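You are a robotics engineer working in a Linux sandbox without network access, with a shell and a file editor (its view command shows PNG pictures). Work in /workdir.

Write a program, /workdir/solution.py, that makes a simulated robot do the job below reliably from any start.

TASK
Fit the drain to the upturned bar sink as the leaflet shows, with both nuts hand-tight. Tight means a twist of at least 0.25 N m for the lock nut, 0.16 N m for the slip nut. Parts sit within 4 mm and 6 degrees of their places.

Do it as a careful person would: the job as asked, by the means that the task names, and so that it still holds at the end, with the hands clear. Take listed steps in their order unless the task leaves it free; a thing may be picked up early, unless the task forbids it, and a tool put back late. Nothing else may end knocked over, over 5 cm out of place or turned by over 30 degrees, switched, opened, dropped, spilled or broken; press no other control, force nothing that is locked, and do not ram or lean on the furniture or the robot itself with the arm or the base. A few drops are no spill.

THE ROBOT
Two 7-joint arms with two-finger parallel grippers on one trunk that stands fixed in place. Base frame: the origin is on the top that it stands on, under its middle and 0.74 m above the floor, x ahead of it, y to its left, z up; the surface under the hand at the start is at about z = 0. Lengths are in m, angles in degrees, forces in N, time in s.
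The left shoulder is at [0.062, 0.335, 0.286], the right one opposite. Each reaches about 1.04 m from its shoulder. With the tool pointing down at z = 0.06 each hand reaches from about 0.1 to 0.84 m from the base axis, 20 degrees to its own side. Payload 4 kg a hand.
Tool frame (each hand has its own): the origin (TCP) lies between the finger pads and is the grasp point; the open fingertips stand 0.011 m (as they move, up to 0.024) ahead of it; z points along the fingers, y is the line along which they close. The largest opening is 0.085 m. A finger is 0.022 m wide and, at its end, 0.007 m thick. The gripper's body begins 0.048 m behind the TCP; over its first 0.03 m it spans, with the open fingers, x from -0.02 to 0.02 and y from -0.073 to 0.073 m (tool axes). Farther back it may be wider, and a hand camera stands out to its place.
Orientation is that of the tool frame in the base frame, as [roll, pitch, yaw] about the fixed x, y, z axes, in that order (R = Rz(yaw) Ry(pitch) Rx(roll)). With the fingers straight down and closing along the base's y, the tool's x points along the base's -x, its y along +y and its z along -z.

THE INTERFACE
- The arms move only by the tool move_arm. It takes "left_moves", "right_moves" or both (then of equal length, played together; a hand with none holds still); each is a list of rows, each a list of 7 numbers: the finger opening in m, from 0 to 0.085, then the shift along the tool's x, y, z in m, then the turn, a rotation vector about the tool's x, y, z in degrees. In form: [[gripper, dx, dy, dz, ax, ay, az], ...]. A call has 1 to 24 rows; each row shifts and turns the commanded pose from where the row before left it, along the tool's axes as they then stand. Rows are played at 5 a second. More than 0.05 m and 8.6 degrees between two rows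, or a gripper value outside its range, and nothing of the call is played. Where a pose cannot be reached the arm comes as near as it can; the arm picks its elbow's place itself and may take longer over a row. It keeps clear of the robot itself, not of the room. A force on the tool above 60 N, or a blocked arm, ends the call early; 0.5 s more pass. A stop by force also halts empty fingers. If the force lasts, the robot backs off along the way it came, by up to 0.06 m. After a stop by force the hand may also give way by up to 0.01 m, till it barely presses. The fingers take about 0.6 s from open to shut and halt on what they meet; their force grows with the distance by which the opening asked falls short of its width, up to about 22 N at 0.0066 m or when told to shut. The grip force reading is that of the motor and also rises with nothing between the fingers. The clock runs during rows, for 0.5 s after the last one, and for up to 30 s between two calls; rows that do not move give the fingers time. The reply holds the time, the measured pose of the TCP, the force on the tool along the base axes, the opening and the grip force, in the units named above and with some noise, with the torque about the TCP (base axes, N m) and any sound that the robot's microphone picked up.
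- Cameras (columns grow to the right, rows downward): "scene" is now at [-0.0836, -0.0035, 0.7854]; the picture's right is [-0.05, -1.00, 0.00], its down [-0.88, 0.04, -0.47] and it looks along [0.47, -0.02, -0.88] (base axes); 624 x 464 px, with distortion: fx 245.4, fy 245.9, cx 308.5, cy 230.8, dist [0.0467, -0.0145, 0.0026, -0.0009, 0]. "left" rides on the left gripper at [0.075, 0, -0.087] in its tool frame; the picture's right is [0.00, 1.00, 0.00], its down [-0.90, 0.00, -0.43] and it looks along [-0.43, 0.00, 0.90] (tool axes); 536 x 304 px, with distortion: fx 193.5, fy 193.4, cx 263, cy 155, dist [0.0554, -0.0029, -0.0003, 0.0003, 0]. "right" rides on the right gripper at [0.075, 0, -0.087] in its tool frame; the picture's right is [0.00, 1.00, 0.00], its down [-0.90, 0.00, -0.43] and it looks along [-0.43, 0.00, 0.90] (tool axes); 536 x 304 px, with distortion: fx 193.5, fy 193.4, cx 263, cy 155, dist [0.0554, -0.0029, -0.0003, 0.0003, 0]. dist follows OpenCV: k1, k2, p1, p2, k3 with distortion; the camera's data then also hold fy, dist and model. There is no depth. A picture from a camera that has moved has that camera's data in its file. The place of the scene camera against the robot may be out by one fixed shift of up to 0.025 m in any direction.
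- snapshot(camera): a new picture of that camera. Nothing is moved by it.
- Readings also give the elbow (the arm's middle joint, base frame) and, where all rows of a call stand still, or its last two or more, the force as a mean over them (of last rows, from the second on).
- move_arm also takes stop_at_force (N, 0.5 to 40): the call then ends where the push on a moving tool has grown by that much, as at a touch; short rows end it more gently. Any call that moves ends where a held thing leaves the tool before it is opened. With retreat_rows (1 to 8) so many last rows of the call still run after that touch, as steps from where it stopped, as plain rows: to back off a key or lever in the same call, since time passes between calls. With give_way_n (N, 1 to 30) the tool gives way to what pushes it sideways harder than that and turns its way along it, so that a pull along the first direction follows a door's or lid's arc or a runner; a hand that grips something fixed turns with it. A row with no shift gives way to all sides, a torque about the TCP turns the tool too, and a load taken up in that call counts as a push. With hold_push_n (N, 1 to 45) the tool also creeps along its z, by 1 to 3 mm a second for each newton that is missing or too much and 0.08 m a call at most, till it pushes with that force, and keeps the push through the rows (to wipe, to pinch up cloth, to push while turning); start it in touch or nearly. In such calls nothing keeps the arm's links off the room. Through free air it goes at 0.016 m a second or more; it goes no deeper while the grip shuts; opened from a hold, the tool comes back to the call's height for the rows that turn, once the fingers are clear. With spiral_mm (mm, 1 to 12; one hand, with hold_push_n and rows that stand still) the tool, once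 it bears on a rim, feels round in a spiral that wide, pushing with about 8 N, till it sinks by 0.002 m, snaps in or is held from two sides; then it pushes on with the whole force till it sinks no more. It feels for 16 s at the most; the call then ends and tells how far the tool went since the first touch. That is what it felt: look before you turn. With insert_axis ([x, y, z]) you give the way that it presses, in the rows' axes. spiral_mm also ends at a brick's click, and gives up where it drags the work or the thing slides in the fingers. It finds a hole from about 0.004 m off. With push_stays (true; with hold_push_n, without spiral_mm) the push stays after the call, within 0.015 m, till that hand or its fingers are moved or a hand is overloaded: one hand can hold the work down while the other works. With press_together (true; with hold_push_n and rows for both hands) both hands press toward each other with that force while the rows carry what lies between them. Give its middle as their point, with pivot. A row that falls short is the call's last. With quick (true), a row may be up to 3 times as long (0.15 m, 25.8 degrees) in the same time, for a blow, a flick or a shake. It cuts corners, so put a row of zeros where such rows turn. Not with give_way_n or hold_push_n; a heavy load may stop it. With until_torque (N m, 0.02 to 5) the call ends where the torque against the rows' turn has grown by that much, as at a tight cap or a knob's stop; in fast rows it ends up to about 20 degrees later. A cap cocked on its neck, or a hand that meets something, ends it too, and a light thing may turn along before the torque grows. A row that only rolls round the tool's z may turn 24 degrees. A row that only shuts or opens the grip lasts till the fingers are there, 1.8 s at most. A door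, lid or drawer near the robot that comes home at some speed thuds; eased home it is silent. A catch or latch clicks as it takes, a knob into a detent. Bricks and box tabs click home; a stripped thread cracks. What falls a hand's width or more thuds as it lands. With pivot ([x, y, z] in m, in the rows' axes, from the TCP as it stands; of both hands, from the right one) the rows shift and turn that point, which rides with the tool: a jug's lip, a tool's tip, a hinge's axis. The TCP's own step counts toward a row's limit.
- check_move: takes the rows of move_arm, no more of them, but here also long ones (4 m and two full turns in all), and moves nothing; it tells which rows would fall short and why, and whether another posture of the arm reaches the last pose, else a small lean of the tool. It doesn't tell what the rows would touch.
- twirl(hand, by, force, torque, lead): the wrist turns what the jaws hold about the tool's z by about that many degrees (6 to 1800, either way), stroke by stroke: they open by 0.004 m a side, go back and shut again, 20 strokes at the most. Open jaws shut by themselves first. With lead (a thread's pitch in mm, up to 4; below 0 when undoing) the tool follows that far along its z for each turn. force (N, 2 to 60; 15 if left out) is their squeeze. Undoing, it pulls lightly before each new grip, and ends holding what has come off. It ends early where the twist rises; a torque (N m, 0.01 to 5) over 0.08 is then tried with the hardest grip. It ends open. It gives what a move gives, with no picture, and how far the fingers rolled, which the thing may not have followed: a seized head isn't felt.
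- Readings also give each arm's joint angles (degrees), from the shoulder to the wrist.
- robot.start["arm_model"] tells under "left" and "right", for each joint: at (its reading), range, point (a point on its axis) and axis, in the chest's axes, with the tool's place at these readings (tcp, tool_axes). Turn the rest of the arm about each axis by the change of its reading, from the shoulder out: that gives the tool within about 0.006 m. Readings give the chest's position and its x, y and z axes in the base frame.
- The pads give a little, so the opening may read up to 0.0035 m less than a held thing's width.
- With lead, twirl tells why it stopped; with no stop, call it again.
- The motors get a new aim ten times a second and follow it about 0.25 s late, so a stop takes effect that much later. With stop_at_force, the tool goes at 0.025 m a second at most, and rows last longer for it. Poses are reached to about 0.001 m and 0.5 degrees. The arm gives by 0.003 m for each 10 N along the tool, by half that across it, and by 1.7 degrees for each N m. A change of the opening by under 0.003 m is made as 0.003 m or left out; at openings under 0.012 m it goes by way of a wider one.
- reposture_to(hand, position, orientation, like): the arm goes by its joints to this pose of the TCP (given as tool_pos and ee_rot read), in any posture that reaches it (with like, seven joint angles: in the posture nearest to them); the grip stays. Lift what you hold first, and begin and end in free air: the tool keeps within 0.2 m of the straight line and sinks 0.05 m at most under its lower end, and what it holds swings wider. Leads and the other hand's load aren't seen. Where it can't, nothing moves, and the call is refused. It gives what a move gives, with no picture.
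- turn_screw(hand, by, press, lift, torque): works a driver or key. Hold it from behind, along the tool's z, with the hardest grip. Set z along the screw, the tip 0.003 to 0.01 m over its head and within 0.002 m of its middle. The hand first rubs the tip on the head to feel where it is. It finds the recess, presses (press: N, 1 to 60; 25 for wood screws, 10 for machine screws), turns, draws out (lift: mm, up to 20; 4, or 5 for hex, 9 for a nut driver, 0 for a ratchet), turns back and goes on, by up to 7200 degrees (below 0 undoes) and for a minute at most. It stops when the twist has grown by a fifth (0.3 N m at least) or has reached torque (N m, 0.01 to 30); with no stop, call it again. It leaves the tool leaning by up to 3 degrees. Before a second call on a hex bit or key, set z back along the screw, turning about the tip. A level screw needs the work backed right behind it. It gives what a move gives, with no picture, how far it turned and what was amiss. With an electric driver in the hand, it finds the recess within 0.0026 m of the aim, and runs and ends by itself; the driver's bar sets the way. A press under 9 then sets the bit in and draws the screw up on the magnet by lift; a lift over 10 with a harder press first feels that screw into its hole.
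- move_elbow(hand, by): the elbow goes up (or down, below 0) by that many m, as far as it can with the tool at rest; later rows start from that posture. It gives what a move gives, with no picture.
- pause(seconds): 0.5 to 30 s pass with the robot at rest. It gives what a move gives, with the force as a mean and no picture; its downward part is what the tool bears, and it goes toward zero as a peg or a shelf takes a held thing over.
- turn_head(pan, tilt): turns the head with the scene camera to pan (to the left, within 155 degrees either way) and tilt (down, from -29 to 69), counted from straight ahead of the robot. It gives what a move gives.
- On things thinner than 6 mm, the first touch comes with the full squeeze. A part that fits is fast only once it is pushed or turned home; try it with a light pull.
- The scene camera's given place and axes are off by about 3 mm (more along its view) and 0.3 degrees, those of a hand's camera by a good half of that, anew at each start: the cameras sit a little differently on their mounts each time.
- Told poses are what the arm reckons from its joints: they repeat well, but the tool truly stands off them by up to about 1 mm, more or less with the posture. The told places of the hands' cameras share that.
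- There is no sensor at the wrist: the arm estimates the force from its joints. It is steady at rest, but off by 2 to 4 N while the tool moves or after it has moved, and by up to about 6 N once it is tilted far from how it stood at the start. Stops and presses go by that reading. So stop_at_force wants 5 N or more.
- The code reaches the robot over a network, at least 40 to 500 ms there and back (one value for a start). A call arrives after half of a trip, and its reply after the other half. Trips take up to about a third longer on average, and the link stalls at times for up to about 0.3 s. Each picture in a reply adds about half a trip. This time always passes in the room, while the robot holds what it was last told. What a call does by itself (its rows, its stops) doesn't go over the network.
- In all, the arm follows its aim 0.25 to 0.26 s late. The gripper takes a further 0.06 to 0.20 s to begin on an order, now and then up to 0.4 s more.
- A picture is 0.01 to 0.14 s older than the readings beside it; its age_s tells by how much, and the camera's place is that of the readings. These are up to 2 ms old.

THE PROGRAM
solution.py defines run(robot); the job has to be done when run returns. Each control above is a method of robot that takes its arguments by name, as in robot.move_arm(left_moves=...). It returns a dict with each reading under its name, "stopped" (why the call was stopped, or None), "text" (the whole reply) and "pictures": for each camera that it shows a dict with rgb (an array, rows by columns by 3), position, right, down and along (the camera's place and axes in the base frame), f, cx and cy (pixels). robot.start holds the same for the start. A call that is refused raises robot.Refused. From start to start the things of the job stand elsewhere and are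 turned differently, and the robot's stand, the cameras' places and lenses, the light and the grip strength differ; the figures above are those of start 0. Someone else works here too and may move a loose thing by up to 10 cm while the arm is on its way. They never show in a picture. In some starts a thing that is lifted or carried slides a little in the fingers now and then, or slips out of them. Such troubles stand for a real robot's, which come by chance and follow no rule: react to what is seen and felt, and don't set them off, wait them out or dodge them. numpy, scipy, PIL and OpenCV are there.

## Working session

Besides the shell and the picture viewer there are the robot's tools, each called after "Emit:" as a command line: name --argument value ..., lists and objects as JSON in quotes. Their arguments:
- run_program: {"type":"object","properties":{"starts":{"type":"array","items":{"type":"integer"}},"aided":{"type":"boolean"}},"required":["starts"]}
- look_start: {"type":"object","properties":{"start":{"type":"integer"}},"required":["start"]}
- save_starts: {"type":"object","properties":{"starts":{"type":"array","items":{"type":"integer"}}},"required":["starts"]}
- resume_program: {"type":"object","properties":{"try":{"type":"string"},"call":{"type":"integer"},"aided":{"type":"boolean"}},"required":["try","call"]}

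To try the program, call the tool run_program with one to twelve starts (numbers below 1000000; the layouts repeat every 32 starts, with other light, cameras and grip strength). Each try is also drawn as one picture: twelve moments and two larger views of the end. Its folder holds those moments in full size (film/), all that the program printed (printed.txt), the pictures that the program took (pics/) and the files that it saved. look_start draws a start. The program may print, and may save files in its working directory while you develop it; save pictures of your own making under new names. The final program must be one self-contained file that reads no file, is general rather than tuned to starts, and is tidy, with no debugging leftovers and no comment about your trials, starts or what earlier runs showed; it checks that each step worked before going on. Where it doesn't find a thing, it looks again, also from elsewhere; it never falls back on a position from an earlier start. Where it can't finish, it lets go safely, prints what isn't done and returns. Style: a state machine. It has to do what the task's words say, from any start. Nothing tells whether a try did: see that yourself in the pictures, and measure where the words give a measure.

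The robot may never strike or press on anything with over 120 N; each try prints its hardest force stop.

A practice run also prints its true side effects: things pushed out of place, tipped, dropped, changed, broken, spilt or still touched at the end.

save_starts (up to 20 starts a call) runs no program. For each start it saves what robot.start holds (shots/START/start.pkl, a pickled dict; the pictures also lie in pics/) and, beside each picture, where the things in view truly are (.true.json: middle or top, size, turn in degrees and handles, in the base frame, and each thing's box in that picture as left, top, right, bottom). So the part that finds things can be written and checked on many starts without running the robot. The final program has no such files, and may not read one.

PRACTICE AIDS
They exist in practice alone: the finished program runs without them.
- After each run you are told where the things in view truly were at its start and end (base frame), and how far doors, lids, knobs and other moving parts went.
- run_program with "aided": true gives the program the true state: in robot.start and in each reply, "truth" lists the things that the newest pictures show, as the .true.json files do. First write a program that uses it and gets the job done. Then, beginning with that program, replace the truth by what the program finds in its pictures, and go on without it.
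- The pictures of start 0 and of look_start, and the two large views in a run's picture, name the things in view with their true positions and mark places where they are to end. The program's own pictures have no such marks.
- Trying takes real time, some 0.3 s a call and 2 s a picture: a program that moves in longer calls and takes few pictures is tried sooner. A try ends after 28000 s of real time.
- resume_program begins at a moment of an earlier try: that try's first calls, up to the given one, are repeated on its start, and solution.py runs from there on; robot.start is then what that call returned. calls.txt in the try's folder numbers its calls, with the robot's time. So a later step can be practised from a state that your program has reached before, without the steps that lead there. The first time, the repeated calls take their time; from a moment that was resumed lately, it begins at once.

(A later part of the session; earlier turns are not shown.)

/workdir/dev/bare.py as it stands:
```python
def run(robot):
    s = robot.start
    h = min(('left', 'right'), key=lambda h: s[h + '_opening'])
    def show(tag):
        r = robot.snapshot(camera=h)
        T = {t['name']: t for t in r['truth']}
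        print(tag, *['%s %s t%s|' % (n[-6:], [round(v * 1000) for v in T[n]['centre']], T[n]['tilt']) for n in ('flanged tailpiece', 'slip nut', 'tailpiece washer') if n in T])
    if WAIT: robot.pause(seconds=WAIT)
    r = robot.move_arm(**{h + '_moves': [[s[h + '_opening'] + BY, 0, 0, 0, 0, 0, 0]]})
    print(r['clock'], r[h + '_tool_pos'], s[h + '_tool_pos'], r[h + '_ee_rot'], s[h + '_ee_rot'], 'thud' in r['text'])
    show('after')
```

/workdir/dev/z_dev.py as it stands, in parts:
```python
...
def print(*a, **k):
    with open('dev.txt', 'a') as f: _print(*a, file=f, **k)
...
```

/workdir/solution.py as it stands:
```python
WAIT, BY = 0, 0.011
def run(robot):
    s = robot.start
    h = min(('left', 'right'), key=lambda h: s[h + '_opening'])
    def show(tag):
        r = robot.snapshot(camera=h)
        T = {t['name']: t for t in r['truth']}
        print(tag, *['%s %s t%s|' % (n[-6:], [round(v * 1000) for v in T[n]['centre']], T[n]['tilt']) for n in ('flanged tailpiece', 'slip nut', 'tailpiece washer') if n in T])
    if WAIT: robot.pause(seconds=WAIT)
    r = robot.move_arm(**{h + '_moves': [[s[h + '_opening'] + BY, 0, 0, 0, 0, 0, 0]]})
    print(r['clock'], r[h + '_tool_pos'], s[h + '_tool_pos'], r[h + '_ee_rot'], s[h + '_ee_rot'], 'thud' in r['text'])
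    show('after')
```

```bash
cd /workdir && cat src/a_geom.py src/b_things.py
```

```text
"""Fit the strainer drain to the upturned bar sink, in the leaflet's order.

Every part of the drain is a turned shape, so it is found by matching the outline of its
profile to the pictures. The sink is found by the two dark pads beside its outlet.
Lengths are in m and angles in degrees, in the base frame unless stated otherwise.
"""
import itertools
from collections import Counter
from contextlib import suppress
from dataclasses import dataclass

import cv2
import numpy as np
from scipy import ndimage
from scipy.spatial import ConvexHull
from scipy.spatial.transform import Rotation

UP = np.array([0.0, 0.0, 1.0])
HANDS = ("left", "right")


# ---------------------------------------------------------------------------- geometry

def rating(pair):
    """Pairs of a rating and a thing are compared by this."""
    return pair[0]


def length(v):
    return np.linalg.norm(v, axis=-1)


def unit(v):
    return v / (length(v)[..., None] + 1e-12)


def heading(angle):
    return np.array([np.cos(np.radians(angle)), np.sin(np.radians(angle)), 0.0])


def bearing(v):
    return np.degrees(np.arctan2(v[1], v[0]))


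def wrap(angle):
    return (angle + 180) % 360 - 180


def angle_between(a, b):
    return np.degrees(np.arccos(np.clip(unit(a) @ unit(b), -1, 1)))


def turn(vector):
    """The rotation matrix of a rotation vector in degrees."""
    return cv2.Rodrigues(np.radians(np.asarray(vector, float)))[0]


def frame_along(axis):
    """Axes whose z is the given direction."""
    side = unit(np.cross(axis, [0.0, 1.0, 0.0] if abs(axis[1]) < 0.9 else [1.0, 0.0, 0.0]))
    return np.column_stack([side, np.cross(axis, side), axis])


def tipped_to(axis):
    """The least rotation that takes the vertical to this direction."""
    return turn(unit(np.cross(UP, axis)) * angle_between(UP, axis))


def grid(reach, step, axes):
    """Shifts along two axes, within reach."""
    steps = np.arange(-round(reach / step), round(reach / step) + 1) * step
    return np.array(list(itertools.product(steps, steps))) @ np.asarray(axes, float)


def attitude(yaw, lean=0.0):
    """Tool axes: fingers down, camera toward yaw, then leaned about the closing line.

    A positive lean swings the fingers toward yaw and so raises the camera."""
    ahead = heading(yaw)
    return np.column_stack([ahead, np.cross(-UP, ahead), -UP]) @ turn([0, lean, 0])


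def circle(radius, z, count=8):
    return np.array([radius * heading(a) + z * UP for a in np.arange(count) * 360 / count])


@dataclass
class Pose:
    p: np.ndarray
    R: np.ndarray

    def outward(self, points):
        """From this pose's axes to those that it is given in."""
        return np.asarray(points) @ self.R.T + self.p

    def inward(self, points):
        return (np.asarray(points) - self.p) @ self.R

    def moved(self, shift):
        return Pose(self.p + shift, self.R)

    def carrying(self, other):
        return Pose(self.outward(other.p), self.R @ other.R)

    def seen_from(self, other):
        return Pose(other.inward(self.p), other.R.T @ self.R)

    def toward(self, other, share):
        swing = Rotation.from_matrix(self.R.T @ other.R).as_rotvec(degrees=True)
        return Pose(self.p + share * (other.p - self.p), self.R @ turn(share * swing))

    def apart(self, other):
        """Distance and angle to another pose."""
        cosine = (np.trace(self.R.T @ other.R) - 1) / 2
        return length(other.p - self.p), np.degrees(np.arccos(np.clip(cosine, -1, 1)))

    @property
    def axis(self):
        return self.R[:, 2]

    @property
    def yaw(self):
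        return bearing(self.R[:, 1]) + 90

    @property
    def lean(self):
        return np.degrees(np.arctan2(self.axis @ heading(self.yaw), -self.axis[2]))


# ---------------------------------------------------------------------------- the things

SINK_TOP = 0.127
SINK_HALF = (0.124, 0.116)                  # half width of the bowl at the table and on top
RIM_TOP, RIM_WIDTH = 0.003, 0.026           # the flat rim on which the bowl stands
PAD_SPAN, PAD_HALF = (0.0647, 0.0985), 0.0596  # a pad's distances from the outlet; half length
REST_TOP = 0.018
OUTLET_TOP = 0.193
PITCH = 0.0022

# Weights of red, green and blue that make a material stand out, and the level it passes.
TINTS = {"black": ((-0.33, -0.33, -0.33), -0.75), "dark": ((-0.33, -0.33, -0.33), -9.0),
         "red": ((1.0, -1.5, 0.0), 0.05), "brass": ((0.0, 1.0, -1.2), -0.15),
         "blue": ((-1.2, 0.0, 1.0), 0.05), "bright": ((0.0, 0.0, 1.0), 0.0),
         "light": ((0.25, 0.4, 0.35), 0.0), "grey": ((-0.6, 0.0, 1.0), 0.0)}


@dataclass(eq=False)
class Part:
    """A turned part. Its origin is the middle of its foot, the right way up.

    A face with a tone below 0 is in the dark unless the part is upside down."""
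    name: str
    tint: str
    profile: tuple      # corners (radius, height, tone of the face to the next corner)
    seat: float         # height of its foot where it is put on
    width: float = 0.0  # what the jaws close on
    grip: float = 0.0   # height of the fingertips over its foot

    def __post_init__(self):
        self.profile = np.array(self.profile, float)
        corners = self.profile[:, :2]
        self.radius, self.height = corners.max(axis=0)
        self.cloud = np.vstack([circle(r, z, 12)       # points all over its surface
                                for a, b in zip(corners, np.roll(corners, -1, axis=0))
                                for r, z in np.linspace(a, b, int(length(b - a) / 0.012) + 2)[1:]])

    def radius_at(self, z):
        """The outer radius at these heights; zero above and below the part."""
        outside = self.profile[1:self.profile[:, 1].argmax() + 1]
        return np.interp(z, outside[:, 1], outside[:, 0], left=0, right=0)


def band(inner, outer, height, wall=1.0):
    return (inner, 0, 1), (outer, 0, wall), (outer, height, 1), (inner, height, wall)


OUTLET = Part("outlet", "bright", ((0, 0, 1), (0.0425, 0, 1), (0.0425, 0.010, 1),
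                                   (0.023, 0.037, 1), (0.023, 0.066, 1), (0, 0.066, 1)), SINK_TOP)
GASKET = Part("rubber gasket", "black", band(0.043, 0.0538, 0.003), 0.127, 0.011)
RING = Part("friction ring", "red", band(0.043, 0.054, 0.002), 0.130, 0.011)
SHELL = Part("lock shell", "bright",
             ((0.044, 0, 1), (0.053, 0, 1), (0.053, 0.004, 1), (0.0287, 0.0335, 0.6), (0.0287, 0.042, 1),
              (0.024, 0.042, 0), (0.024, 0.0335, -0.6), (0.044, 0.009, -0.6)), 0.132, 0.057, 0.033)
LOCK_NUT = Part("lock nut", "brass", band(0.0242, 0.027, 0.009, 0.5), 0.183, 0.057, 0.0015)
WASHER = Part("tailpiece washer", "blue",
              ((0.0152, 0, 1), (0.0166, 0, 0.8), (0.0166, 0.002, 1), (0.0222, 0.002, 0.8),
               (0.0222, 0.0035, 1), (0.0166, 0.0035, 0.8), (0.0166, 0.0115, 1),
               (0.0152, 0.0115, 0.8)), 0.191, 0.034, 0.0053)
TAILPIECE = Part("tailpiece", "bright",
                 ((0.0164, 0, 1), (0.022, 0, 0.6), (0.022, 0.002, 0.6), (0.0185, 0.002, 0.6),
                  (0.0185, 0.076, 1), (0.0164, 0.076, 0.2)), 0.195, 0.037, 0.045)
SLIP_NUT = Part("slip nut", "bright",
                ((0.0232, 0, 1), (0.0263, 0, 0), (0.0263, 0.015, 1), (0.02, 0.015, 0),
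                 (0.02, 0.012, 0.5), (0.0232, 0.012, 0)), 0.192, 0.057, 0.003)
PARTS = (GASKET, RING, SHELL, LOCK_NUT, WASHER, TAILPIECE, SLIP_NUT)
RINGS = (GASKET, RING)
PERCHED = (TAILPIECE, SLIP_NUT)     # these go onto a part that only lies loose in its place
WALL, WALL_WIDTH = 0.0485, 0.011    # mean radius and width of a ring's wall, and of the shell's lip
ROLLING = {TAILPIECE: 90, SHELL: 126}       # tilt of the parts that can lie on their sides
NUTS = (LOCK_NUT, SLIP_NUT)
TIGHT_SEAT = {LOCK_NUT: 0.174, SLIP_NUT: 0.185}


def upright(pose):
    return pose.axis[2] > 0.7


def on_side(pose):
    return abs(pose.axis[2]) < 0.7


def on_sink(pose):
    return pose.p[2] > SINK_TOP - 0.02


def pinched(part, pose):
    """Whether a part is too wide for the jaws as it lies, and so is taken by its wall."""
    return part in RINGS or (part is SHELL and pose.axis[2] < 0)


def span(part, pose):
    """What the jaws close on when they take a part as it lies."""
    if pinched(part, pose):
        return WALL_WIDTH
    return part.width if upright(pose) or part is not WASHER else 2 * part.radius


def cast(part, origin, rays):
    """How far along each ray the part is met (in its own frame), and that face's tone."""
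    r0, z0, tone = part.profile.T[:, :, None]
    r1, z1, _ = np.roll(part.profile, -1, axis=0).T[:, :, None]
    flat = z0 == z1
    with np.errstate(all="ignore"):
        t = (z0 - origin[2]) / rays[:, 2]
        r = np.hypot(origin[0] + t * rays[:, 0], origin[1] + t * rays[:, 1])
        depth = np.where(flat & ((r - r0) * (r - r1) <= 0) & (t > 0), t, np.inf)
        slope = (r1 - r0) / (z1 - z0)
        level = r0 + slope * (origin[2] - z0)
        a = rays[:, 0] ** 2 + rays[:, 1] ** 2 - (slope * rays[:, 2]) ** 2
        b = rays[:, :2] @ origin[:2] - slope * rays[:, 2] * level
        root = np.sqrt(b * b - a * (origin[:2] @ origin[:2] - level ** 2))
        for t in ((-b - root) / a, (-b + root) / a):
            z = origin[2] + t * rays[:, 2]
            met = ~flat & ((z - z0) * (z - z1) <= 0) & (t > 0) & (t < depth)
            depth = np.where(met, t, depth)
    nearest = depth.min(axis=0)
    return nearest, np.where(np.isfinite(nearest), tone[depth.argmin(axis=0), 0], 0.0)


@dataclass
class Outline:
    """Points on visible edges, in the thing's own frame."""
    points: np.ndarray
    tangents: np.ndarray
    falls: np.ndarray   # the way across the edge in which the tint gets weaker
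    free: np.ndarray    # true where the edge borders on whatever lies behind the thing
    tint: str           # that sets the thing off from what lies behind it

    def only(self, keep):
        return Outline(self.points[keep], self.tangents[keep], self.falls[keep], self.free[keep], self.tint)


def part_outline(part, pose, eye, others=(), spacing=0.003):
    """The edges of a part that show from eye; others are (part, pose) that may hide it."""
    origin = pose.inward(eye)
    points, tangents = [], []
    for (r0, z0, _), (r1, z1, _) in zip(part.profile, np.roll(part.profile, -1, axis=0)):
        angles = np.arange(0, 2 * np.pi, spacing / r0)
        spokes = np.column_stack([np.cos(angles), np.sin(angles), 0 * angles])
        points.append(r0 * spokes + z0 * UP)
        tangents.append(np.cross(UP, spokes))
        if abs(z1 - z0) < spacing:
            continue
        cosine = (r0 + (r1 - r0) / (z1 - z0) * (origin[2] - z0)) / (length(origin[:2]) + 1e-9)
        for side in (-1, 1) if abs(cosine) < 1 else ():
            spoke = heading(bearing(origin) + side * np.degrees(np.arccos(cosine)))
            start, run = r0 * spoke + z0 * UP, (r1 - r0) * spoke + (z1 - z0) * UP
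            shares = np.arange(spacing / 2, length(run), spacing)[:, None] / length(run)
            points.append(start + shares * run)
            tangents.append(np.tile(unit(run), (len(shares), 1)))
    points, tangents = np.vstack(points), np.vstack(tangents)
    rays = points - origin
    across = unit(np.cross(rays, tangents))
    sides = np.vstack([rays - 1e-4 * across, rays + 1e-4 * across])
    depth, tone = cast(part, origin, sides)
    tone = np.abs(tone) if pose.axis[2] < 0 else np.maximum(tone, 0)
    tint = part.tint
    if on_side(pose):       # its faces are lit differently, and steel mirrors the table
        tone, tint = np.ceil(tone), "grey" if tint == "bright" and not on_sink(pose) else tint
    for other, at in others:
        hidden = cast(other, at.inward(eye), sides @ pose.R.T @ at.R)[0] < 0.995 * depth
        depth[hidden], tone[hidden] = np.inf, 0.0
    (depth_a, depth_b), (tone_a, tone_b) = depth.reshape(2, -1), tone.reshape(2, -1)
    keep = np.abs(np.minimum(depth_a, depth_b) - 1) * length(rays) < 0.004
    keep &= np.abs(tone_a - tone_b) > 0.3
    falls = across * np.sign(tone_a - tone_b)[:, None]
    return Outline(points, tangents, falls, np.isinf(np.maximum(depth_a, depth_b)), tint).only(keep)


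def pad_outline(sink, eye, others=(), spacing=0.004):
    """The edges of the sink's two pads; the sink's x runs from the outlet to a pad."""
    rows = []
    for side in (-1, 1):
        for x, fall in zip(PAD_SPAN, (-1, 1)):
            rows += [(side * x, y, 0.0008, 0, 1, 0, side * fall, 0, 0)
                     for y in np.arange(0.004 - PAD_HALF, PAD_HALF - 0.003, 1.5 * spacing)]
        for end in (-1, 1):
            rows += [(side * x, end * PAD_HALF, 0.0008, 1, 0, 0, 0, end, 0)
                     for x in np.arange(PAD_SPAN[0] + 0.003, PAD_SPAN[1] - 0.002, spacing / 2)]
    points, tangents, falls = np.hsplit(np.array(rows, float), 3)
    keep = np.ones(len(points), bool)
    for other, at in others:
        keep &= cast(other, at.inward(eye), (sink.outward(points) - eye) @ at.R)[0] > 1
    return Outline(points, tangents, falls, np.ones(len(points), bool), "dark").only(keep)


# ---------------------------------------------------------------------------- the gripper

WIDEST = 0.085
PAD_WIDTH = 0.022
PALM = -0.048
CAMERA = np.array([0.075, 0.0, -0.087])
CAMERA_VIEW = unit(np.array([-0.43, 0.0, 0.90]))


def fingertip(opening):
    """How far the fingertips stand ahead of the TCP."""
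    return np.interp(opening, [0, 0.02, 0.034, 0.044, 0.058, 0.07, 0.085],
                     [0.024, 0.0243, 0.0232, 0.0222, 0.0195, 0.0165, 0.011])


def gripper_blocks(opening):
    """Corners of the convex blocks of the fingers, knuckles and palm, in the tool frame."""
    tip, inner = fingertip(opening), opening / 2
    knuckle = 0.056 + 0.2 * opening
    slices = (((0.011, inner, inner + 0.007, tip), (0.012, inner, inner + 0.015, tip - 0.02),
               (0.013, inner, inner + 0.018, tip - 0.04)),
              ((0.02, inner, inner + 0.024, tip - 0.04), (0.02, 0.01, knuckle, tip - 0.066),
               (0.02, 0.01, knuckle, -0.078)),
              ((0.02, 0, 0.04, PALM), (0.036, 0, 0.04, -0.08)))
    return [np.array([(sx * x, side * y, z) for x, y0, y1, z in block
                      for sx in (-1, 1) for y in (y0, y1)])
            for block in slices for side in (-1, 1)]
```

```bash
cd /workdir && cat src/f_eyes.py src/d_room.py; cat dev/z_dev.py dev/resume.py dev/x11.py dev/drops.py
```

```text
# ---------------------------------------------------------------------------- finding things

LEVEL = np.eye(3)[:2]
SPOKES = np.arange(0, 360, 10)          # bearings from the middle of a ring
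CLOSE_MATCH, FAR_MATCH = 0.6, 0.4       # least match in a hand's picture and in the scene's


def locate_sink(room, picture, held=()):
    """Update the sink's pose from a picture. Tells whether its pads show there."""
    others = room.stack() + list(held) if room.sink else []
    for guess in (room.sink, None):
        if guess is None:
            guess, others = search_sink(picture), list(held)
        shifts = grid(0.036, 0.0015, LEVEL)
        merit = picture.match(pad_outline(guess, picture.camera.p, others), guess, shifts)
        match, pose = fit_sink(picture, guess.moved(shifts[merit.argmax()]), others)
        if match > 0.65:
            room.sink = pose
            return True
    return False


def calibrate(room, views):
    """The mount's error that makes the pads in (picture, edges) from several sides agree."""
    def misses(x):
        sink = nudged(room.sink, np.array([x[6], x[7], 0, 0, 0, x[8]]))
        for picture, _ in views:
            picture.remount(x[:6])
        return np.concatenate([edge_misses(picture, sink, edges) for picture, edges in views])

    x = solve(misses, np.zeros(9), np.array([0.002, 0.002, 0.003, 0.2, 0.2, 0.2, 0.02, 0.02, 5]))
    room.sink = nudged(room.sink, np.array([x[6], x[7], 0, 0, 0, x[8]]))
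    return x[:6]


def supports(room, picture, part, near, reach, fallen, propped):
    """Sets of spots in a picture on which a part might rest."""
    levels = [0.0] + [REST_TOP] * (part in RINGS or propped)
    if fallen and part in room.lifted and picture.hand is not None:
        levels += list(np.arange(SINK_TOP, room.stack_top() + 0.01, 0.02 if propped else 1))
    for z in levels:
        spots = picture.ground(z, 3 if propped else 2)
        if near is not None:
            spots = spots[length((spots - near)[:, :2]) < reach]
        from_outlet = length((spots - room.sink.p)[:, :2])
        if z > SINK_TOP:
            yield spots[from_outlet < 0.03 + part.radius / 2]
        elif z == SINK_TOP:
            yield spots[room.beside_sink(spots) < 0]
        else:
            keep = (room.beside_sink(spots) > 0) & (length(spots[:, :2]) > 0.05)
            for other, pose in room.loose.items():
                if other in PARTS[:PARTS.index(part)]:
                    keep &= length((spots - pose.p)[:, :2]) > other.radius
            yield spots[keep & (room.inside(spots) > -0.1)]


def postures(part):
    """Sets of axes with which a part might rest, whether it is then propped up, and a handicap."""
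    yield [UP], False, 0.0
    if part in (WASHER, TAILPIECE, SLIP_NUT, SHELL):
        yield [-UP], False, 0.03
    if part in ROLLING:
        yield [turn(ROLLING[part] * heading(a)) @ UP for a in range(0, 360, 15)], False, 0.03
    for tilt in (0, 12, 25, 40, 56, 72) if part in RINGS + (SHELL,) else (0, 18, 40, 65, 90):
        axes = [turn(tilt * heading(a)) @ UP for a in range(0, 360 if tilt else 1, 30)]
        yield axes, True, 0.03 if part in RINGS else 0.06


def plausible(room, picture, part, pose, slack):
    """Whether a part could have this pose: it is not within anything, and most of it shows."""
    points, eye = pose.outward(part.cloud), picture.camera.p
    if room.depth_within(points, without=part).max() > slack:
        return False
    shows = picture.sees(points) & ~room.behind_sink(points, eye)
    for other, at in room.screens(part):
        shows &= cast(other, at.inward(eye), (points - eye) @ at.R)[0] > 1
    if shows.mean() < 0.55:
        return False
    face = shows & (cast(part, pose.inward(eye), (points - eye) @ pose.R)[1] > 0.5)
    colour = picture.at(picture.colour, picture.pixels(points[face])).sum(axis=0) / max(face.sum(), 1)
    if part.tint == "bright" and colour[2] < 0.72 * colour[1]:      # brass, not steel
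        return False
    if part is TAILPIECE:       # the dark pads have much the same outline
        return colour[2] > 0.87
    outline = part_outline(part, pose, eye, (), part.radius / 8)
    if part is SHELL and on_side(pose) and pose.axis[2] < 0.2:      # a plain shape, that much else has
        return picture.amid_table(outline, pose)
    return len(outline.points) > 55


def doubtful(pose):
    """Whether a sighting needs a second one: the sink's edges mislead, and so do odd postures."""
    return on_sink(pose) or abs(pose.axis[2]) < 0.97


def must_lie_flat(picture, part, pose):
    """Whether a part is nearly level, with bare table all round and so nothing to prop it up."""
    around = pose.outward(part.height / 2 * UP) * [1, 1, 0] + circle(part.radius + 0.02, 0, 24)
    return part not in RINGS and abs(pose.axis[2]) > 0.85 and picture.shows_table(around)


def flipped(part, pose):
    return pose.carrying(Pose(part.height * UP, turn([180, 0, 0])))


def grounded(room, picture, part, pose):
    """A low pose, slid along the line of sight till it rests on the table or on the sink's rim."""
    points = pose.outward(part.cloud)
    foot = points[points[:, 2] < points[:, 2].min() + 0.001].mean(axis=0)
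    ray = picture.camera.p - foot
    return pose.moved(ray * (room.ground(foot) - foot[2]) / ray[2]) if foot[2] < RIM_TOP + 0.002 else pose


def sharpened(room, picture, part, guess):
    """The pose close to a tilted guess, and on the same level, that matches best."""
    shifts, level = grid(0.0045, 0.0015, LEVEL), guess.outward(part.cloud)[:, 2].min()
    for step in (0.16, 0.08):
        foot, tries = np.array([*guess.outward(part.height / 2 * UP)[:2], level]), []
        for axis in unit(np.vstack([UP, circle(step, 1, 6)])) @ guess.R.T:
            pose = lying(part, foot, axis)
            outline = part_outline(part, pose, picture.camera.p, room.screens(part), part.radius / 6)
            merit = picture.match(outline, pose, shifts, on_sink(pose))
            tries.append((merit.max(), pose.moved(shifts[merit.argmax()])))
        guess = max(tries, key=rating)[1]
    return guess


def fit_resting(room, picture, part, guess):
    """Fit a part near a guess; unless it is clearly propped up, it rests as in the guess."""
    def fit_near(start, spread=(0.01, 0.01, 0, 0, 0, 8)):
        return fit_part(picture, part, grounded(room, picture, part, start), spread,
                        room.screens(part), either=on_sink(guess))

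    match, pose = fit_near(guess)
    if picture.hand is None:
        return match, pose
    if part is WASHER or (part is TAILPIECE and on_side(pose)):      # much alike either way round
        other = fit_near(flipped(part, pose))
        if misfit(picture, part, other[1]) < misfit(picture, part, pose) - 0.1:
            match, pose = other
    for _ in range(0 if must_lie_flat(picture, part, pose) else 3):
        better, loose = fit_near(pose, (0.005, 0.005, 0.005, 8, 8, 8))
        if better < match + (0.02 if 0.05 < abs(pose.axis[2]) < 0.995 else 0.08):
            break
        match, pose = better, loose
    return match, flipped(part, pose) if part in RINGS + (LOCK_NUT,) and pose.axis[2] < 0 else pose


def sight(room, picture, part, near=None, reach=0.15, thorough=False, shun=()):
    """The pose of a part in a picture, or None."""
    match, pose = best_match(room, picture, part, near, reach, thorough, shun)
    return pose if match > (FAR_MATCH if picture.hand is None else CLOSE_MATCH) else None


def best_match(room, picture, part, near=None, reach=0.15, thorough=False, shun=(), witness=None):
    """What looks most like a part, as match and pose. A thorough search tries odd postures too.

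    A doubtful pose must also show in the witness picture."""
    best, sure = (0.0, None), False
    for axes, propped, handicap in itertools.islice(postures(part), None if thorough else 1):
        if propped and sure:
            break
        guesses = []
        for spots in supports(room, picture, part, near, reach, thorough, propped):
            for place in shun:
                spots = spots[length((spots - place)[:, :2]) > 0.035]
            for axis in axes:
                guesses += search_part(picture, part, axis, spots)
        guesses = (guess for _, guess in sorted(guesses, key=rating, reverse=True)
                   if plausible(room, picture, part, guess, 0.012)
                   and not (propped and must_lie_flat(picture, part, guess)))
        for guess in itertools.islice(guesses, 4):
            if propped or (part is SHELL and on_side(guess)):
                guess = sharpened(room, picture, part, guess)
            match, pose = fit_resting(room, picture, part, guess)
            if match - handicap < best[0] or not plausible(room, picture, part, pose, 0.005):
                continue
            if not (witness and doubtful(pose)) or fit_resting(room, witness, part, pose)[0] > CLOSE_MATCH:
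                best = (match - handicap, pose)
        sure = not propped and best[0] > (0.95 if part in RINGS else 0.78)
    return best


def fit_held(picture, part, held):
    """Where a held part now is in the tool frame: as it was, unless it has clearly slid.

    A part between the jaws can only sink and pitch; a ring, pinched by its wall, can do more."""
    hand, ring, starts = picture.hand, part in RINGS, []
    axes, before = attitude(hand.yaw), hand.carrying(held)
    unmoved, _ = fit_part(picture, part, before, (5e-4, 5e-4, 5e-4, 0, 1, 0), (), axes, True)
    slides = np.array([(x, 0, z) for x in range(-10 * ring, 10 * ring + 1, 2)
                       for z in range(-2, 13)]) @ axes.T / 1000
    for pitch, droop in itertools.product((0, -7, 7, -14, 14, -22, 22), (0, -8, 8) if ring else [0]):
        guess = nudged(before, np.array([0, 0, 0, droop, pitch, 0]), axes, (part.grip + 0.004) * UP)
        outline = part_outline(part, guess, picture.camera.p)
        merit = picture.match(outline, guess, slides, True) - 0.004 * abs(pitch)
        starts.append((merit.max(), guess.moved(slides[merit.argmax()])))
    spread = (0.003, 0.002, 0.003, 5, 5, 0) if ring else (7e-4, 5e-4, 0.002, 0, 3, 0)
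    match, pose = fit_part(picture, part, max(starts, key=rating)[1], spread, (), axes, True)
    return pose.seen_from(hand) if match > max(unmoved + (0.06 if ring else 0.15), 0.55) else held


def fit_seated(room, picture, part):
    """The pose of a part at its place on the outlet, square or cocked; None if it is not there."""
    seat, others = room.on_outlet(part.seat), room.stack(without=part)
    square, _ = fit_part(picture, part, seat, (4e-4, 4e-4, 0.001, 0, 0, 0), others, either=True)
    if part in NUTS:        # turning squares a nut up
        return seat if square > (0.35 if part is LOCK_NUT else 0.55) else None
    guesses = [lying(part, seat.p, axis) for axis in [UP, *unit(circle(0.18, 1, 6))]]
    match, pose = max((fit_part(picture, part, guess, (0.003, 0.003, 0.003, 6, 6, 0), others,
                                either=True) for guess in guesses), key=rating)
    if match > max(square + (0.04 if part in RINGS else 0.12), CLOSE_MATCH) and not seated(room, part, pose):
        return pose
    return seat if square > 0.55 else None


def seated(room, part, pose):
    return (angle_between(pose.axis, UP) < 5 and pose.p[2] < part.seat + 0.003
            and length((pose.p - room.sink.p)[:2]) < 0.0035 and pose.p[2] > part.seat - 0.005)


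def footing(picture, ring):
    """For each of SPOKES, a cost for what the fingers would meet if they pinched the ring there.

    Edges beside the wall tell of uneven ground; on the rest, the place is between the ribs."""
    x, y = np.mgrid[-0.08:0.08:0.001, -0.08:0.08:0.001]
    level = ring.p + np.dstack([x, y, 0 * x]) @ tipped_to(ring.axis).T
    uv = picture.pixels(level).astype(np.float32)
    flat = cv2.remap(np.log(picture.tinted("light")), uv[..., 0], uv[..., 1], cv2.INTER_LINEAR)
    along_x, along_y = np.gradient(cv2.GaussianBlur(flat, (0, 0), 1.0))
    slopes = np.where(picture.sees(level), along_x + 1j * along_y, 0)
    costs = []
    for spoke in SPOKES:
        place = (x + 1j * y) * np.exp(-1j * np.radians(spoke))
        lanes = (np.abs(np.abs(place.real - WALL) - 0.018) < 0.007) & (np.abs(place.imag) < 0.016)
        costs.append(np.mean(np.abs(slopes[lanes]) ** 2) / 0.03 ** 2)
    if abs(ring.p[2] - REST_TOP) < 0.004 and angle_between(ring.axis, UP) < 5:
        ribs = np.degrees(np.angle(np.sum(slopes[np.hypot(x, y) < 0.038] ** 2))) / 2 + 90
        return np.array(costs) / 10 + np.minimum(excess(np.abs(wrap(2 * (SPOKES - ribs))) / 2, 9), 16)
    return np.array(costs)


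# ---------------------------------------------------------------------------- the room

def rod(start, end, radius):
    """A cylinder, as foot, axis, length and radius, that covers both ends."""
    axis = unit(end - start)
    return start - radius * axis, axis, length(end - start) + 2 * radius, radius


def cylinders(part, pose):
    """Cylinders that together cover a part."""
    found = []
    for (r0, z0, _), (r1, z1, _) in zip(part.profile, part.profile[1:]):
        pieces = 0 if z1 <= z0 else 1 if r0 == r1 else 3
        for k in range(pieces):
            radius = max(r0 + (r1 - r0) * k / pieces, part.width / 2)
            found.append((pose.outward((z0 + (z1 - z0) * k / pieces) * UP), pose.axis,
                          (z1 - z0) / pieces, radius))
    return found


def cylinder_gap(points, foot, axis, extent, radius):
    offset = points - foot
    along = offset @ axis
    aside = np.sqrt(np.maximum(np.sum(offset * offset, axis=-1) - along ** 2, 0))
    return np.hypot(np.maximum(aside - radius, 0), np.maximum(np.maximum(-along, along - extent), 0))


def excess(value, scale):
    return (np.maximum(value, 0) / scale) ** 2


class Room:
    """What is known to stand where, and where the pictures have shown free space."""
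    CELL = 0.0125
    CORNER = np.array([-0.5, -1.0])
    LEVELS = np.array([0.0, 0.04, 0.09, 0.14, 0.20, 0.30])
    SINKAGE = 0.004     # fingertips may come this much nearer to what a part lies on

    def __init__(self, shoulders, pan):
        self.shoulders, self.pan = shoulders, pan
        self.sink = None
        self.fitted = {}        # part on the outlet: height of its foot
        self.loose = {}         # other part: its pose
        self.last_seen = {}     # part: where to begin looking for it
        self.lifted = set()     # parts that may have fallen onto the sink
        self.cells = np.pad(np.dstack(np.mgrid[:128, :160]) * self.CELL + self.CORNER,
                            ((0, 0), (0, 0), (0, 1)))
        self.free = np.zeros((len(self.LEVELS) - 1, 128, 160), bool)
        self.bounds = self.leeway = None

    def on_outlet(self, z):
        return Pose(np.array([*self.sink.p[:2], z]), np.eye(3))

    def stack(self, without=None):
        return [(part, self.on_outlet(z)) for part, z in {OUTLET: SINK_TOP, **self.fitted}.items()
                if part is not without]

    def stack_top(self):
        return max(pose.p[2] + part.height for part, pose in self.stack())

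    def on_drain(self, part, pose):
        """Whether a loose part is round the outlet or on it."""
        return length((pose.outward(part.height / 2 * UP) - self.sink.p)[:2]) < 0.02 + part.radius

    def beside_sink(self, points):
        """How far points lie outside the bowl's wall; negative within it."""
        half = np.interp(points[..., 2], (0, SINK_TOP), SINK_HALF)[..., None]
        over = np.abs(self.sink.inward(points)[..., :2]) - half + 0.04
        return length(np.maximum(over, 0)) - 0.04

    def ground(self, point):
        """The level of the sink, its rim or the table below a point."""
        beside = self.beside_sink(point)
        return SINK_TOP if beside < 0 < point[2] - 0.1 else RIM_TOP if beside < RIM_WIDTH else 0.0

    def depth_within(self, points, without=None):
        """How deep points would be within the sink or the drain; the drain's mouth is open."""
        z, stack = points[:, 2], self.stack(without)
        girth = np.max([part.radius_at(z - pose.p[2]) for part, pose in stack], axis=0)
        in_drain = np.minimum(girth - length((points - self.sink.p)[:, :2]),
                              max(pose.p[2] + part.height for part, pose in stack) - 0.008 - z)
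        return np.maximum(in_drain, np.minimum(-self.beside_sink(points), SINK_TOP - z))

    def behind_sink(self, points, eye):
        rays = eye - points
        return np.any([(self.beside_sink(points + rays * ((z - points[:, 2:]) / rays[:, 2:])) < 0)
                       & (points[:, 2] < z - 0.01) for z in (0.04, 0.08, SINK_TOP)], axis=0)

    def screens(self, part):
        """The things that may hide a part, or be mistaken for it."""
        return self.stack(without=part) + [(other, pose) for other, pose in self.loose.items()
                                           if other is not part and other in (SHELL, TAILPIECE)]

    def trunk(self):
        ahead = heading(self.pan)
        return [(np.zeros(3), UP, 0.09, 0.052),
                rod(0.045 * ahead + 0.1 * UP, -0.085 * ahead + 0.1 * UP, 0.028),
                rod(0.1 * UP, -0.17 * ahead + 0.78 * UP, 0.024)]

    def gaps(self, points, without=None, extra=()):
        """The distances of points from the sink and from each other solid thing."""
        solids = [self.trunk(), [c for item in self.stack(without) for c in cylinders(*item)]]
        solids += [[(shoulder * [1, 1, 0], UP, 0.34, 0.048)] for shoulder in self.shoulders]
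        solids += [cylinders(part, pose) for part, pose in self.loose.items() if part is not without]
        solids += [list(extra)] if extra else []
        above = points[..., 2] - SINK_TOP + self.SINKAGE
        return np.array([np.hypot(np.maximum(self.beside_sink(points), 0), np.maximum(above, 0))]
                        + [np.min([cylinder_gap(points, *c) for c in solid], axis=0)
                           for solid in solids])

    def note(self, picture):
        """Whatever lies between a camera and bare table is free, and so is the air above it."""
        for level, z in enumerate(self.LEVELS[:-1]):
            uv = picture.pixels(self.cells + z * UP)
            self.free[level:] |= picture.at(picture.bare(strict=z < 0.08), uv)
        patches = ndimage.label(ndimage.binary_opening(self.free[0], np.ones((3, 3))))[0]
        areas = np.bincount(patches.ravel()) * (np.arange(patches.max() + 1) > 0)
        table = self.cells[areas[patches] > 0.2 * areas.max()]
        around = [shoulder + circle(0.15, 0) for shoulder in self.shoulders]
        self.bounds = ConvexHull(np.vstack([table] + around)[:, :2]).equations
        known = self.beside_sink(self.cells) < 0.035
        for place, radius in ([(s, 0.07) for s in self.shoulders] + [(np.zeros(3), 0.12)]
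                              + [(pose.p, part.radius + 0.025) for part, pose in self.loose.items()]):
            known |= length((self.cells - place)[..., :2]) < radius
        known |= self.inside(self.cells) < 0
        self.leeway = np.array([ndimage.distance_transform_edt(free | known) * self.CELL
                                for free in self.free])

    def inside(self, points):
        """How far points lie within the table's edge, beyond which there may be a wall."""
        return -np.max(points[..., :2] @ self.bounds[:, :2].T + self.bounds[:, 2], axis=-1)

    def clearings(self, near):
        """Spots of bare table with room all round, nearest first."""
        roomy = ndimage.distance_transform_edt(self.free[0]) * self.CELL > 0.075
        spots = self.cells[::3, ::3][roomy[::3, ::3]]
        spots = spots[(self.gaps(spots).min(axis=0) > 0.09) & (self.inside(spots) > 0.12)]
        return spots[np.argsort(length(spots - near))]

    def unknown(self, points, radii):
        """On each level, how near each set of balls comes to what is not known to be free."""
        cell = np.clip(np.round((points[..., :2] - self.CORNER) / self.CELL).astype(int), 0,
                       np.array(self.free.shape[1:]) - 1)
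        level = np.searchsorted(self.LEVELS[1:], points[..., 2] - radii)
        return np.array([np.where(level == k, leeway[cell[..., 0], cell[..., 1]] - radii, 1.0).min(axis=-1)
                         for k, leeway in enumerate(self.leeway)]).clip(min=0)




# ======== development harness
import pickle, time, traceback
_print = print
def print(*a, **k):
    with open('dev.txt', 'a') as f: _print(*a, file=f, **k)
DEV = dict(truth={}, n=0, job=None, log=[], state='')
_call = Link.call
def call(self, control, **a):
    r = _call(self, control, **a)
    DEV['n'] += 1
    if control == 'snapshot':
        DEV['truth'] = {t['name'].replace('flanged ', ''): t for t in r.get('truth', [])}
    elif control != 'check_move':
        ex = [l for l in r['text'].split('\n') if not l.startswith(('clock','left_','right_','chest','head pan','taken','left joints','right joints'))]
        if ex: print('     >>', DEV['n'], control, [e[:110] for e in ex])
    elif 'fall short' in r['text']:
        print('     >> check', r['text'][-150:].replace('\n', ' '))
    return r
Link.call = call
_pinit = Picture.__init__
def pinit(self, data, mount, hand=None, opening=None):
    _pinit(self, data, mount, hand, opening)
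    job = DEV['job']; self.truth = DEV['truth']
    ok, jpg = cv2.imencode('.png', data['rgb'])
    d = {k: v for k, v in data.items() if k != 'rgb'}
    rec = dict(n=DEV['n'], state=DEV['state'], data=d, png=jpg, mount=mount, hand=None if hand is None else (hand.p, hand.R), opening=opening, truth=self.truth,
               part=job.undone[0].name if job.undone else None, arm=job.arm.name, load=bool(job.arm.load), held=None if job.arm.held is None else (job.arm.held.p, job.arm.held.R),
               sink=None if job.room.sink is None else (job.room.sink.p, job.room.sink.R), fitted={p.name: z for p, z in job.room.fitted.items()})
    with open('log.pkl', 'ab') as f: pickle.dump(rec, f)
Picture.__init__ = pinit
def mm(v): return np.round(np.asarray(v) * 1000, 1).tolist()
def err(part, pose, picture):
    t = picture.truth.get(part.name)
    s = 'at %s tilt %.0f' % (mm(pose.p), angle_between(pose.axis, UP))
    if t: s += ' err %s (true tilt %s)' % (mm(pose.outward(part.height / 2 * UP) - t['centre']), t['tilt'])
    return s
def hook(name, show):
    f = globals()[name]
    def g(*a, **k):
        r = f(*a, **k); s = show(r, *a, **k)
        if s: print('   ', DEV['n'], name, s)
        return r
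    globals()[name] = g
def _sink(r, room, picture, held=()):
    t = picture.truth.get('bar sink')
    return '%s %s yaw %.1f' % (r, mm(room.sink.p[:2]) if room.sink else None, bearing(room.sink.R[:, 0]) if room.sink else 0) + (' err %s' % mm(room.sink.p[:2] - t['centre'][:2]) if t and r else '')
hook('locate_sink', _sink)
hook('calibrate', lambda r, room, v: '%d views %s %s sink %s' % (len(v), mm(r[:3]), np.round(r[3:], 2), mm(room.sink.p[:2])))
def _best(r, room, picture, part, near=None, reach=0, thorough=False, shun=(), witness=None):
    m, pose = r; mine = part is DEV['job'].part
    t = picture.truth.get(part.name)
    good = pose is not None and t and length(pose.outward(part.height / 2 * UP) - t['centre']) < (0.01 if picture.hand is not None else 0.04)
    if not mine and (m < (0.6 if picture.hand is not None else 0.4) or good or not picture.truth): return
    return '%s e%d %.2f %s' % (part.name + ' W' * bool(witness), 1 + 2 * thorough, m, err(part, pose, picture) if pose else (t and (t['centre'], t['tilt'])))
hook('best_match', _best)
_again = Job.look_again
def again(self, picture, sure, enough):
    m, p = fit_resting(self.room, picture, self.part, self.room.loose[self.part])
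    print('   ', DEV['n'], 'again %.2f' % m, err(self.part, p, picture))
    return _again(self, picture, sure, enough)
Job.look_again = again
def _held(r, picture, part, held):
    pose = picture.hand.carrying(r)
    return 'kept ' + err(part, pose, picture) if r is held else 'SLIDE %s %.1f  %s' % (mm(r.p - held.p), angle_between(r.axis, held.axis), err(part, pose, picture))
hook('fit_held', _held)
def _seat(r, room, picture, part):
    t = picture.truth.get(part.name)
    return '%s %s' % (part.name, r and '%s tilt %.0f' % (mm(r.p - room.on_outlet(part.seat).p), angle_between(r.axis, UP))) + (' true %s %s tilt %s yaw %s' % (t['centre'], t['foot_top_z'], t['tilt'], t['yaw']) if t else '')
hook('fit_seated', _seat)
def method(cls, name, show):
    f = getattr(cls, name)
    def g(self, *a, **k):
        r = f(self, *a, **k); print('   ', DEV['n'], self.name, name, show(self, r, *a, **k)); return r
    setattr(cls, name, g)
method(Arm, 'travel', lambda s, r, *a, **k: '%s yaw %.0f lean %.0f q %s' % (np.round(r.p, 3), wrap(r.yaw), r.lean, np.round(s.reading('joint angles')).astype(int).tolist()))
method(Arm, 'feel_toward', lambda s, r, goal, *a, **k: '%s left %s F %s' % (r, mm(goal.p - s.pose.p), s.reading('wrist_force')) + (' foot %.4f' % s.pose.outward(s.held.p)[2] if s.load else ''))
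method(Arm, 'grasp', lambda s, r, *a: 'opening %.4f force %s held %s slant %.0f' % (s.opening, s.reading('grasp_force'), mm(s.held.p), s.slant))
method(Arm, 'stroke', lambda s, r, *a: '%.0f %s opening %.4f Mz %s F %s q %s' % (r[0], r[1], s.opening, s.reading('moment')[2], s.reading('wrist_force'), np.round(s.joints[4:]).astype(int).tolist()))
def state(name):
    f = getattr(Job, name)
    def g(self):
        DEV['state'] = name
        print('== %s [%s] call %d t=%.0f' % (name, self.undone[0].name if self.undone else '', DEV['n'], self.link.readings['clock']))
        return f(self)
    setattr(Job, name, g)
for n in 'survey find pick set_aside place check fetch press_ring tighten_lock_nut tighten_slip_nut confirm recover finish give_up'.split():
    if hasattr(Job, n): state(n)
def run(robot):
    job = DEV['job'] = Job(robot)
    try:
        if 'dev_main' in globals(): dev_main(job)
        else: job.run()
    except Exception:
        print(traceback.format_exc()[-1500:]); _print(traceback.format_exc()[-600:])
    _print(*[l[:90] for l in open('dev.txt').read().split('\n') if l.startswith(('Setback', 'The ', 'Not done', 'RES'))][-14:], sep='\n')
ALL = {}
def true_gaps(arm, pose):
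    corners = gripper_blocks(arm.jaws_width())
    if arm.load: corners += [arm.held.outward(circle(r, z)) for r, z, _ in arm.load.profile[1::2]]
    balls = np.vstack([np.pad(np.vstack(corners), ((0, 0), (0, 1))), HAND_BALLS])
    w = pose.outward(-WRIST * UP); e = arm.elbows(w)
    P = np.vstack([pose.outward(balls[:, :3]), np.linspace(e, w, 5)]); r = np.append(balls[:, 3], [0.045] * 5)
    out = {}
    for name, t in ALL.items():
        q = (P - t['centre']) @ turn(t['yaw'] * UP); h = np.array(t['size']) / 2
        if name == 'drain leaflet':
            d = np.stack([np.abs(q[:, 0]) - h[0], (np.abs(q[:, 1]) - h[1] * (1 - P[:, 2] / 0.265)) * 0.94, P[:, 2] - 0.265], 1)
        elif name == 'sink clip carton' or (name in ('tailpiece', 'lock shell') and DEV['job'].undone and name != DEV['job'].part.name and name not in [p.name for p in DEV['job'].room.fitted] and t['centre'][2] < 0.06):
            d = np.abs(q) - h
        else: continue
        out[name] = np.min(length(np.maximum(d, 0)) - r)
    return out
_follow = Arm.follow
def follow(self, poses, *a, **k):
    ALL.update(DEV['truth']); worst = {}
    for a0, b0 in zip([self.aim] + poses, poses):
        for s in (0.5, 1):
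            for name, g in true_gaps(self, a0.toward(b0, s)).items():
                if g < worst.get(name, (0.02 if name[0] in 'ds' else 0.006,))[0]: worst[name] = (round(g, 3), np.round(b0.p, 3).tolist())
    if worst: print('   ## NEAR', DEV['n'], self.name, DEV['state'], worst)
    return _follow(self, poses, *a, **k)
Arm.follow = follow
_J = Job.__init__
def _jinit(self, robot):
    if 'arm_model' not in robot.start:
        s = pickle.load(open('/workdir/shots/0/start.pkl', 'rb'))
        r = robot.pause(seconds=0.5)
        for k, v in r.items(): robot.start[k] = v
        for k in ('arm_model', 'head pan, tilt', 'chest position'): robot.start.setdefault(k, s[k])
    _J(self, robot)
    for arm in self.arms: arm.jaws = min(arm.opening, WIDEST)
Job.__init__ = _jinit
DROPS = {}
def dev_main(job):
    skip_to(job, SLIP_NUT)
    job.run()
import random
RNG = random.Random()
_c2 = Link.call
def dropcall(self, control, **a):
    job = DEV['job']; arm = job.arm if job else None
    key = arm and arm.name + '_moves'
    if control == 'move_arm' and arm.load and DEV['state'] == 'place' and DROPS.get(arm.load.name, 0) > 0 and key in a and 'stop_at_force' not in a:
        rows = a[key]
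        if RNG.random() < len(rows) / 16 or length((arm.pose.p - job.room.sink.p)[:2]) < 0.07:
            k = RNG.randrange(len(rows)); DROPS[arm.load.name] -= 1
            rows = [list(r) for r in rows[:k + 2]]
            for r in rows[k:]: r[0] = min(arm.opening + 0.008, WIDEST)
            _c2(self, control, **{key: rows})
            print('   ## DROP', arm.load.name, 'from', np.round(arm.pose.p, 3)); arm.aim = arm.pose
            return _c2(self, control, **{key: [[0.0] * 7]})
    return _c2(self, control, **a)
Link.call = dropcall
def skip_to(job, part):
    for p in PARTS[:PARTS.index(part)]:
        job.room.fitted[p] = TIGHT_SEAT.get(p, p.seat); job.tight.add(p); job.room.loose.pop(p, None); job.room.lifted.add(p)
```

```bash
cd /workdir && (echo "WAIT, BY = 1.0, 0.014"; cat dev/bare.py) > solution.py && sed -n 300,316p runs/053_start61/calls.txt | cut -c1-220
```

```text
300 522.4 s check_move
301 523.4 s move_arm
302 523.5 s check_move
303 527.7 s move_arm
304 529.2 s move_arm
305 530.1 s move_arm
306 530.2 s snapshot
307 531.5 s move_arm
308 532.5 s move_arm
309 537.9 s move_arm
310 539.2 s move_arm
311 540.2 s move_arm
312 541.8 s move_arm
313 541.9 s check_move
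314 544.3 s move_arm
315 546.8 s move_arm
316 548.9 s reposture_to
```

Emit:
resume_program --try "053_start61" --call 310 --aided true

```text
start 61: the program ran to its end; ended at 542 s after 3 calls; force stops 0; side effects: none; picture: runs/064_start61/film.png
truly, at the start (base frame, m): rubber gasket middle [0.313, 0.391, 0.02], turned -119.0 degrees; friction ring middle [0.247, 0.273, 0.019], turned -119.0 degrees; lock shell middle [0.229, -0.286, 0.021], turned -101.0 degrees; tailpiece washer middle [0.43, -0.45, 0.006], turned -74.0 degrees; flanged tailpiece middle [0.401, -0.311, 0.038], turned -8.0 degrees; lock nut middle [0.519, -0.282, 0.005], turned -59.0 degrees; slip nut middle [0.287, -0.42, 0.008], turned 66.0 degrees; bar sink middle [0.36, -0.03, 0.097], turned -90.0 degrees; sink clip carton middle [0.68, -0.51, 0.04], turned -97.0 degrees
truly, at the end (base frame, m): rubber gasket middle [0.359, -0.031, 0.129], turned -130.0 degrees; friction ring middle [0.359, -0.03, 0.131], turned -115.0 degrees; lock shell middle [0.36, -0.03, 0.153], turned -103.0 degrees; tailpiece washer middle [0.36, -0.03, 0.196], turned -74.0 degrees; flanged tailpiece middle [0.36, -0.03, 0.233], turned 2.0 degrees; lock nut middle [0.36, -0.03, 0.178], turned -48.0 degrees; slip nut middle [0.36, -0.03, 0.199], turned 88.0 degrees; bar sink middle [0.36, -0.03, 0.097], turned -90.0 degrees; seal rest middle [0.28, 0.332, 0.009], turned -119.0 degrees
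541.8 [0.3639, -0.0236, 0.2238] [0.3639, -0.0235, 0.2237] [179.9, -39.9, -104.7] [179.9, -39.9, -104.6] False
after lpiece [360, -30, 233] t0| ip nut [360, -30, 199] t0| washer [360, -30, 196] t0|
```

```bash
cd /workdir && cat > dev/bare2.py <<'EOF'
import numpy as np
from scipy.spatial.transform import Rotation
def run(robot):
    s = robot.start
    h = min(('left', 'right'), key=lambda h: s[h + '_opening'])
    R = Rotation.from_euler('xyz', s[h + '_ee_rot'], degrees=True).as_matrix()
    def show(tag):
        r = robot.snapshot(camera=h)
        T = {t['name']: t for t in r['truth']}
        print(tag, *['%s %s t%s|' % (n[-6:], [round(v * 1000) for v in T[n]['centre']], T[n]['tilt']) for n in ('flanged tailpiece', 'slip nut', 'tailpiece washer') if n in T])
    for d in MOVES:
        d = np.array(d) / 1000 @ R
        n = int(np.linalg.norm(d) / 0.003) + 1
        r = robot.move_arm(**{h + '_moves': [[0.0, *(d / n).tolist(), 0, 0, 0]] * n}, stop_at_force=7)
        print(r['stopped'], np.round((np.array(r[h + '_tool_pos']) - s[h + '_tool_pos']) * 1000, 1), r[h + '_wrist_force'])
    if WAIT: robot.pause(seconds=WAIT)
    r = robot.move_arm(**{h + '_moves': [[s[h + '_opening'] + 0.014, 0, 0, 0, 0, 0, 0]]})
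    print('thud' in r['text'])
    show('after')
EOF
(echo "WAIT, MOVES = 0, [(0,0,-0.2)]"; cat dev/bare2.py) > solution.py
```

```text
(no output)
```

Emit:
resume_program --try "053_start61" --call 310 --aided true

```text
start 61: the program ran to its end; ended at 541 s after 3 calls; force stops 0; side effects: none; picture: runs/065_start61/film.png
truly, at the start (base frame, m): rubber gasket middle [0.313, 0.391, 0.02], turned -119.0 degrees; friction ring middle [0.247, 0.273, 0.019], turned -119.0 degrees; lock shell middle [0.229, -0.286, 0.021], turned -101.0 degrees; tailpiece washer middle [0.43, -0.45, 0.006], turned -74.0 degrees; flanged tailpiece middle [0.401, -0.311, 0.038], turned -8.0 degrees; lock nut middle [0.519, -0.282, 0.005], turned -59.0 degrees; slip nut middle [0.287, -0.42, 0.008], turned 66.0 degrees; bar sink middle [0.36, -0.03, 0.097], turned -90.0 degrees; sink clip carton middle [0.68, -0.51, 0.04], turned -97.0 degrees
truly, at the end (base frame, m): rubber gasket middle [0.359, -0.031, 0.129], turned -130.0 degrees; friction ring middle [0.359, -0.03, 0.131], turned -115.0 degrees; lock shell middle [0.36, -0.03, 0.153], turned -103.0 degrees; tailpiece washer middle [0.36, -0.03, 0.196], turned -73.0 degrees; flanged tailpiece middle [0.36, -0.03, 0.233], turned 4.0 degrees; lock nut middle [0.36, -0.03, 0.178], turned -48.0 degrees; slip nut middle [0.36, -0.03, 0.199], turned 88.0 degrees; bar sink middle [0.36, -0.03, 0.097], turned -90.0 degrees; seal rest middle [0.28, 0.332, 0.009], turned -119.0 degrees
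None [ 0.   0.  -0.1] [-1.3, -0.2, 0.8]
False
after lpiece [360, -30, 233] t0| ip nut [360, -30, 199] t0| washer [360, -30, 196] t0|
```

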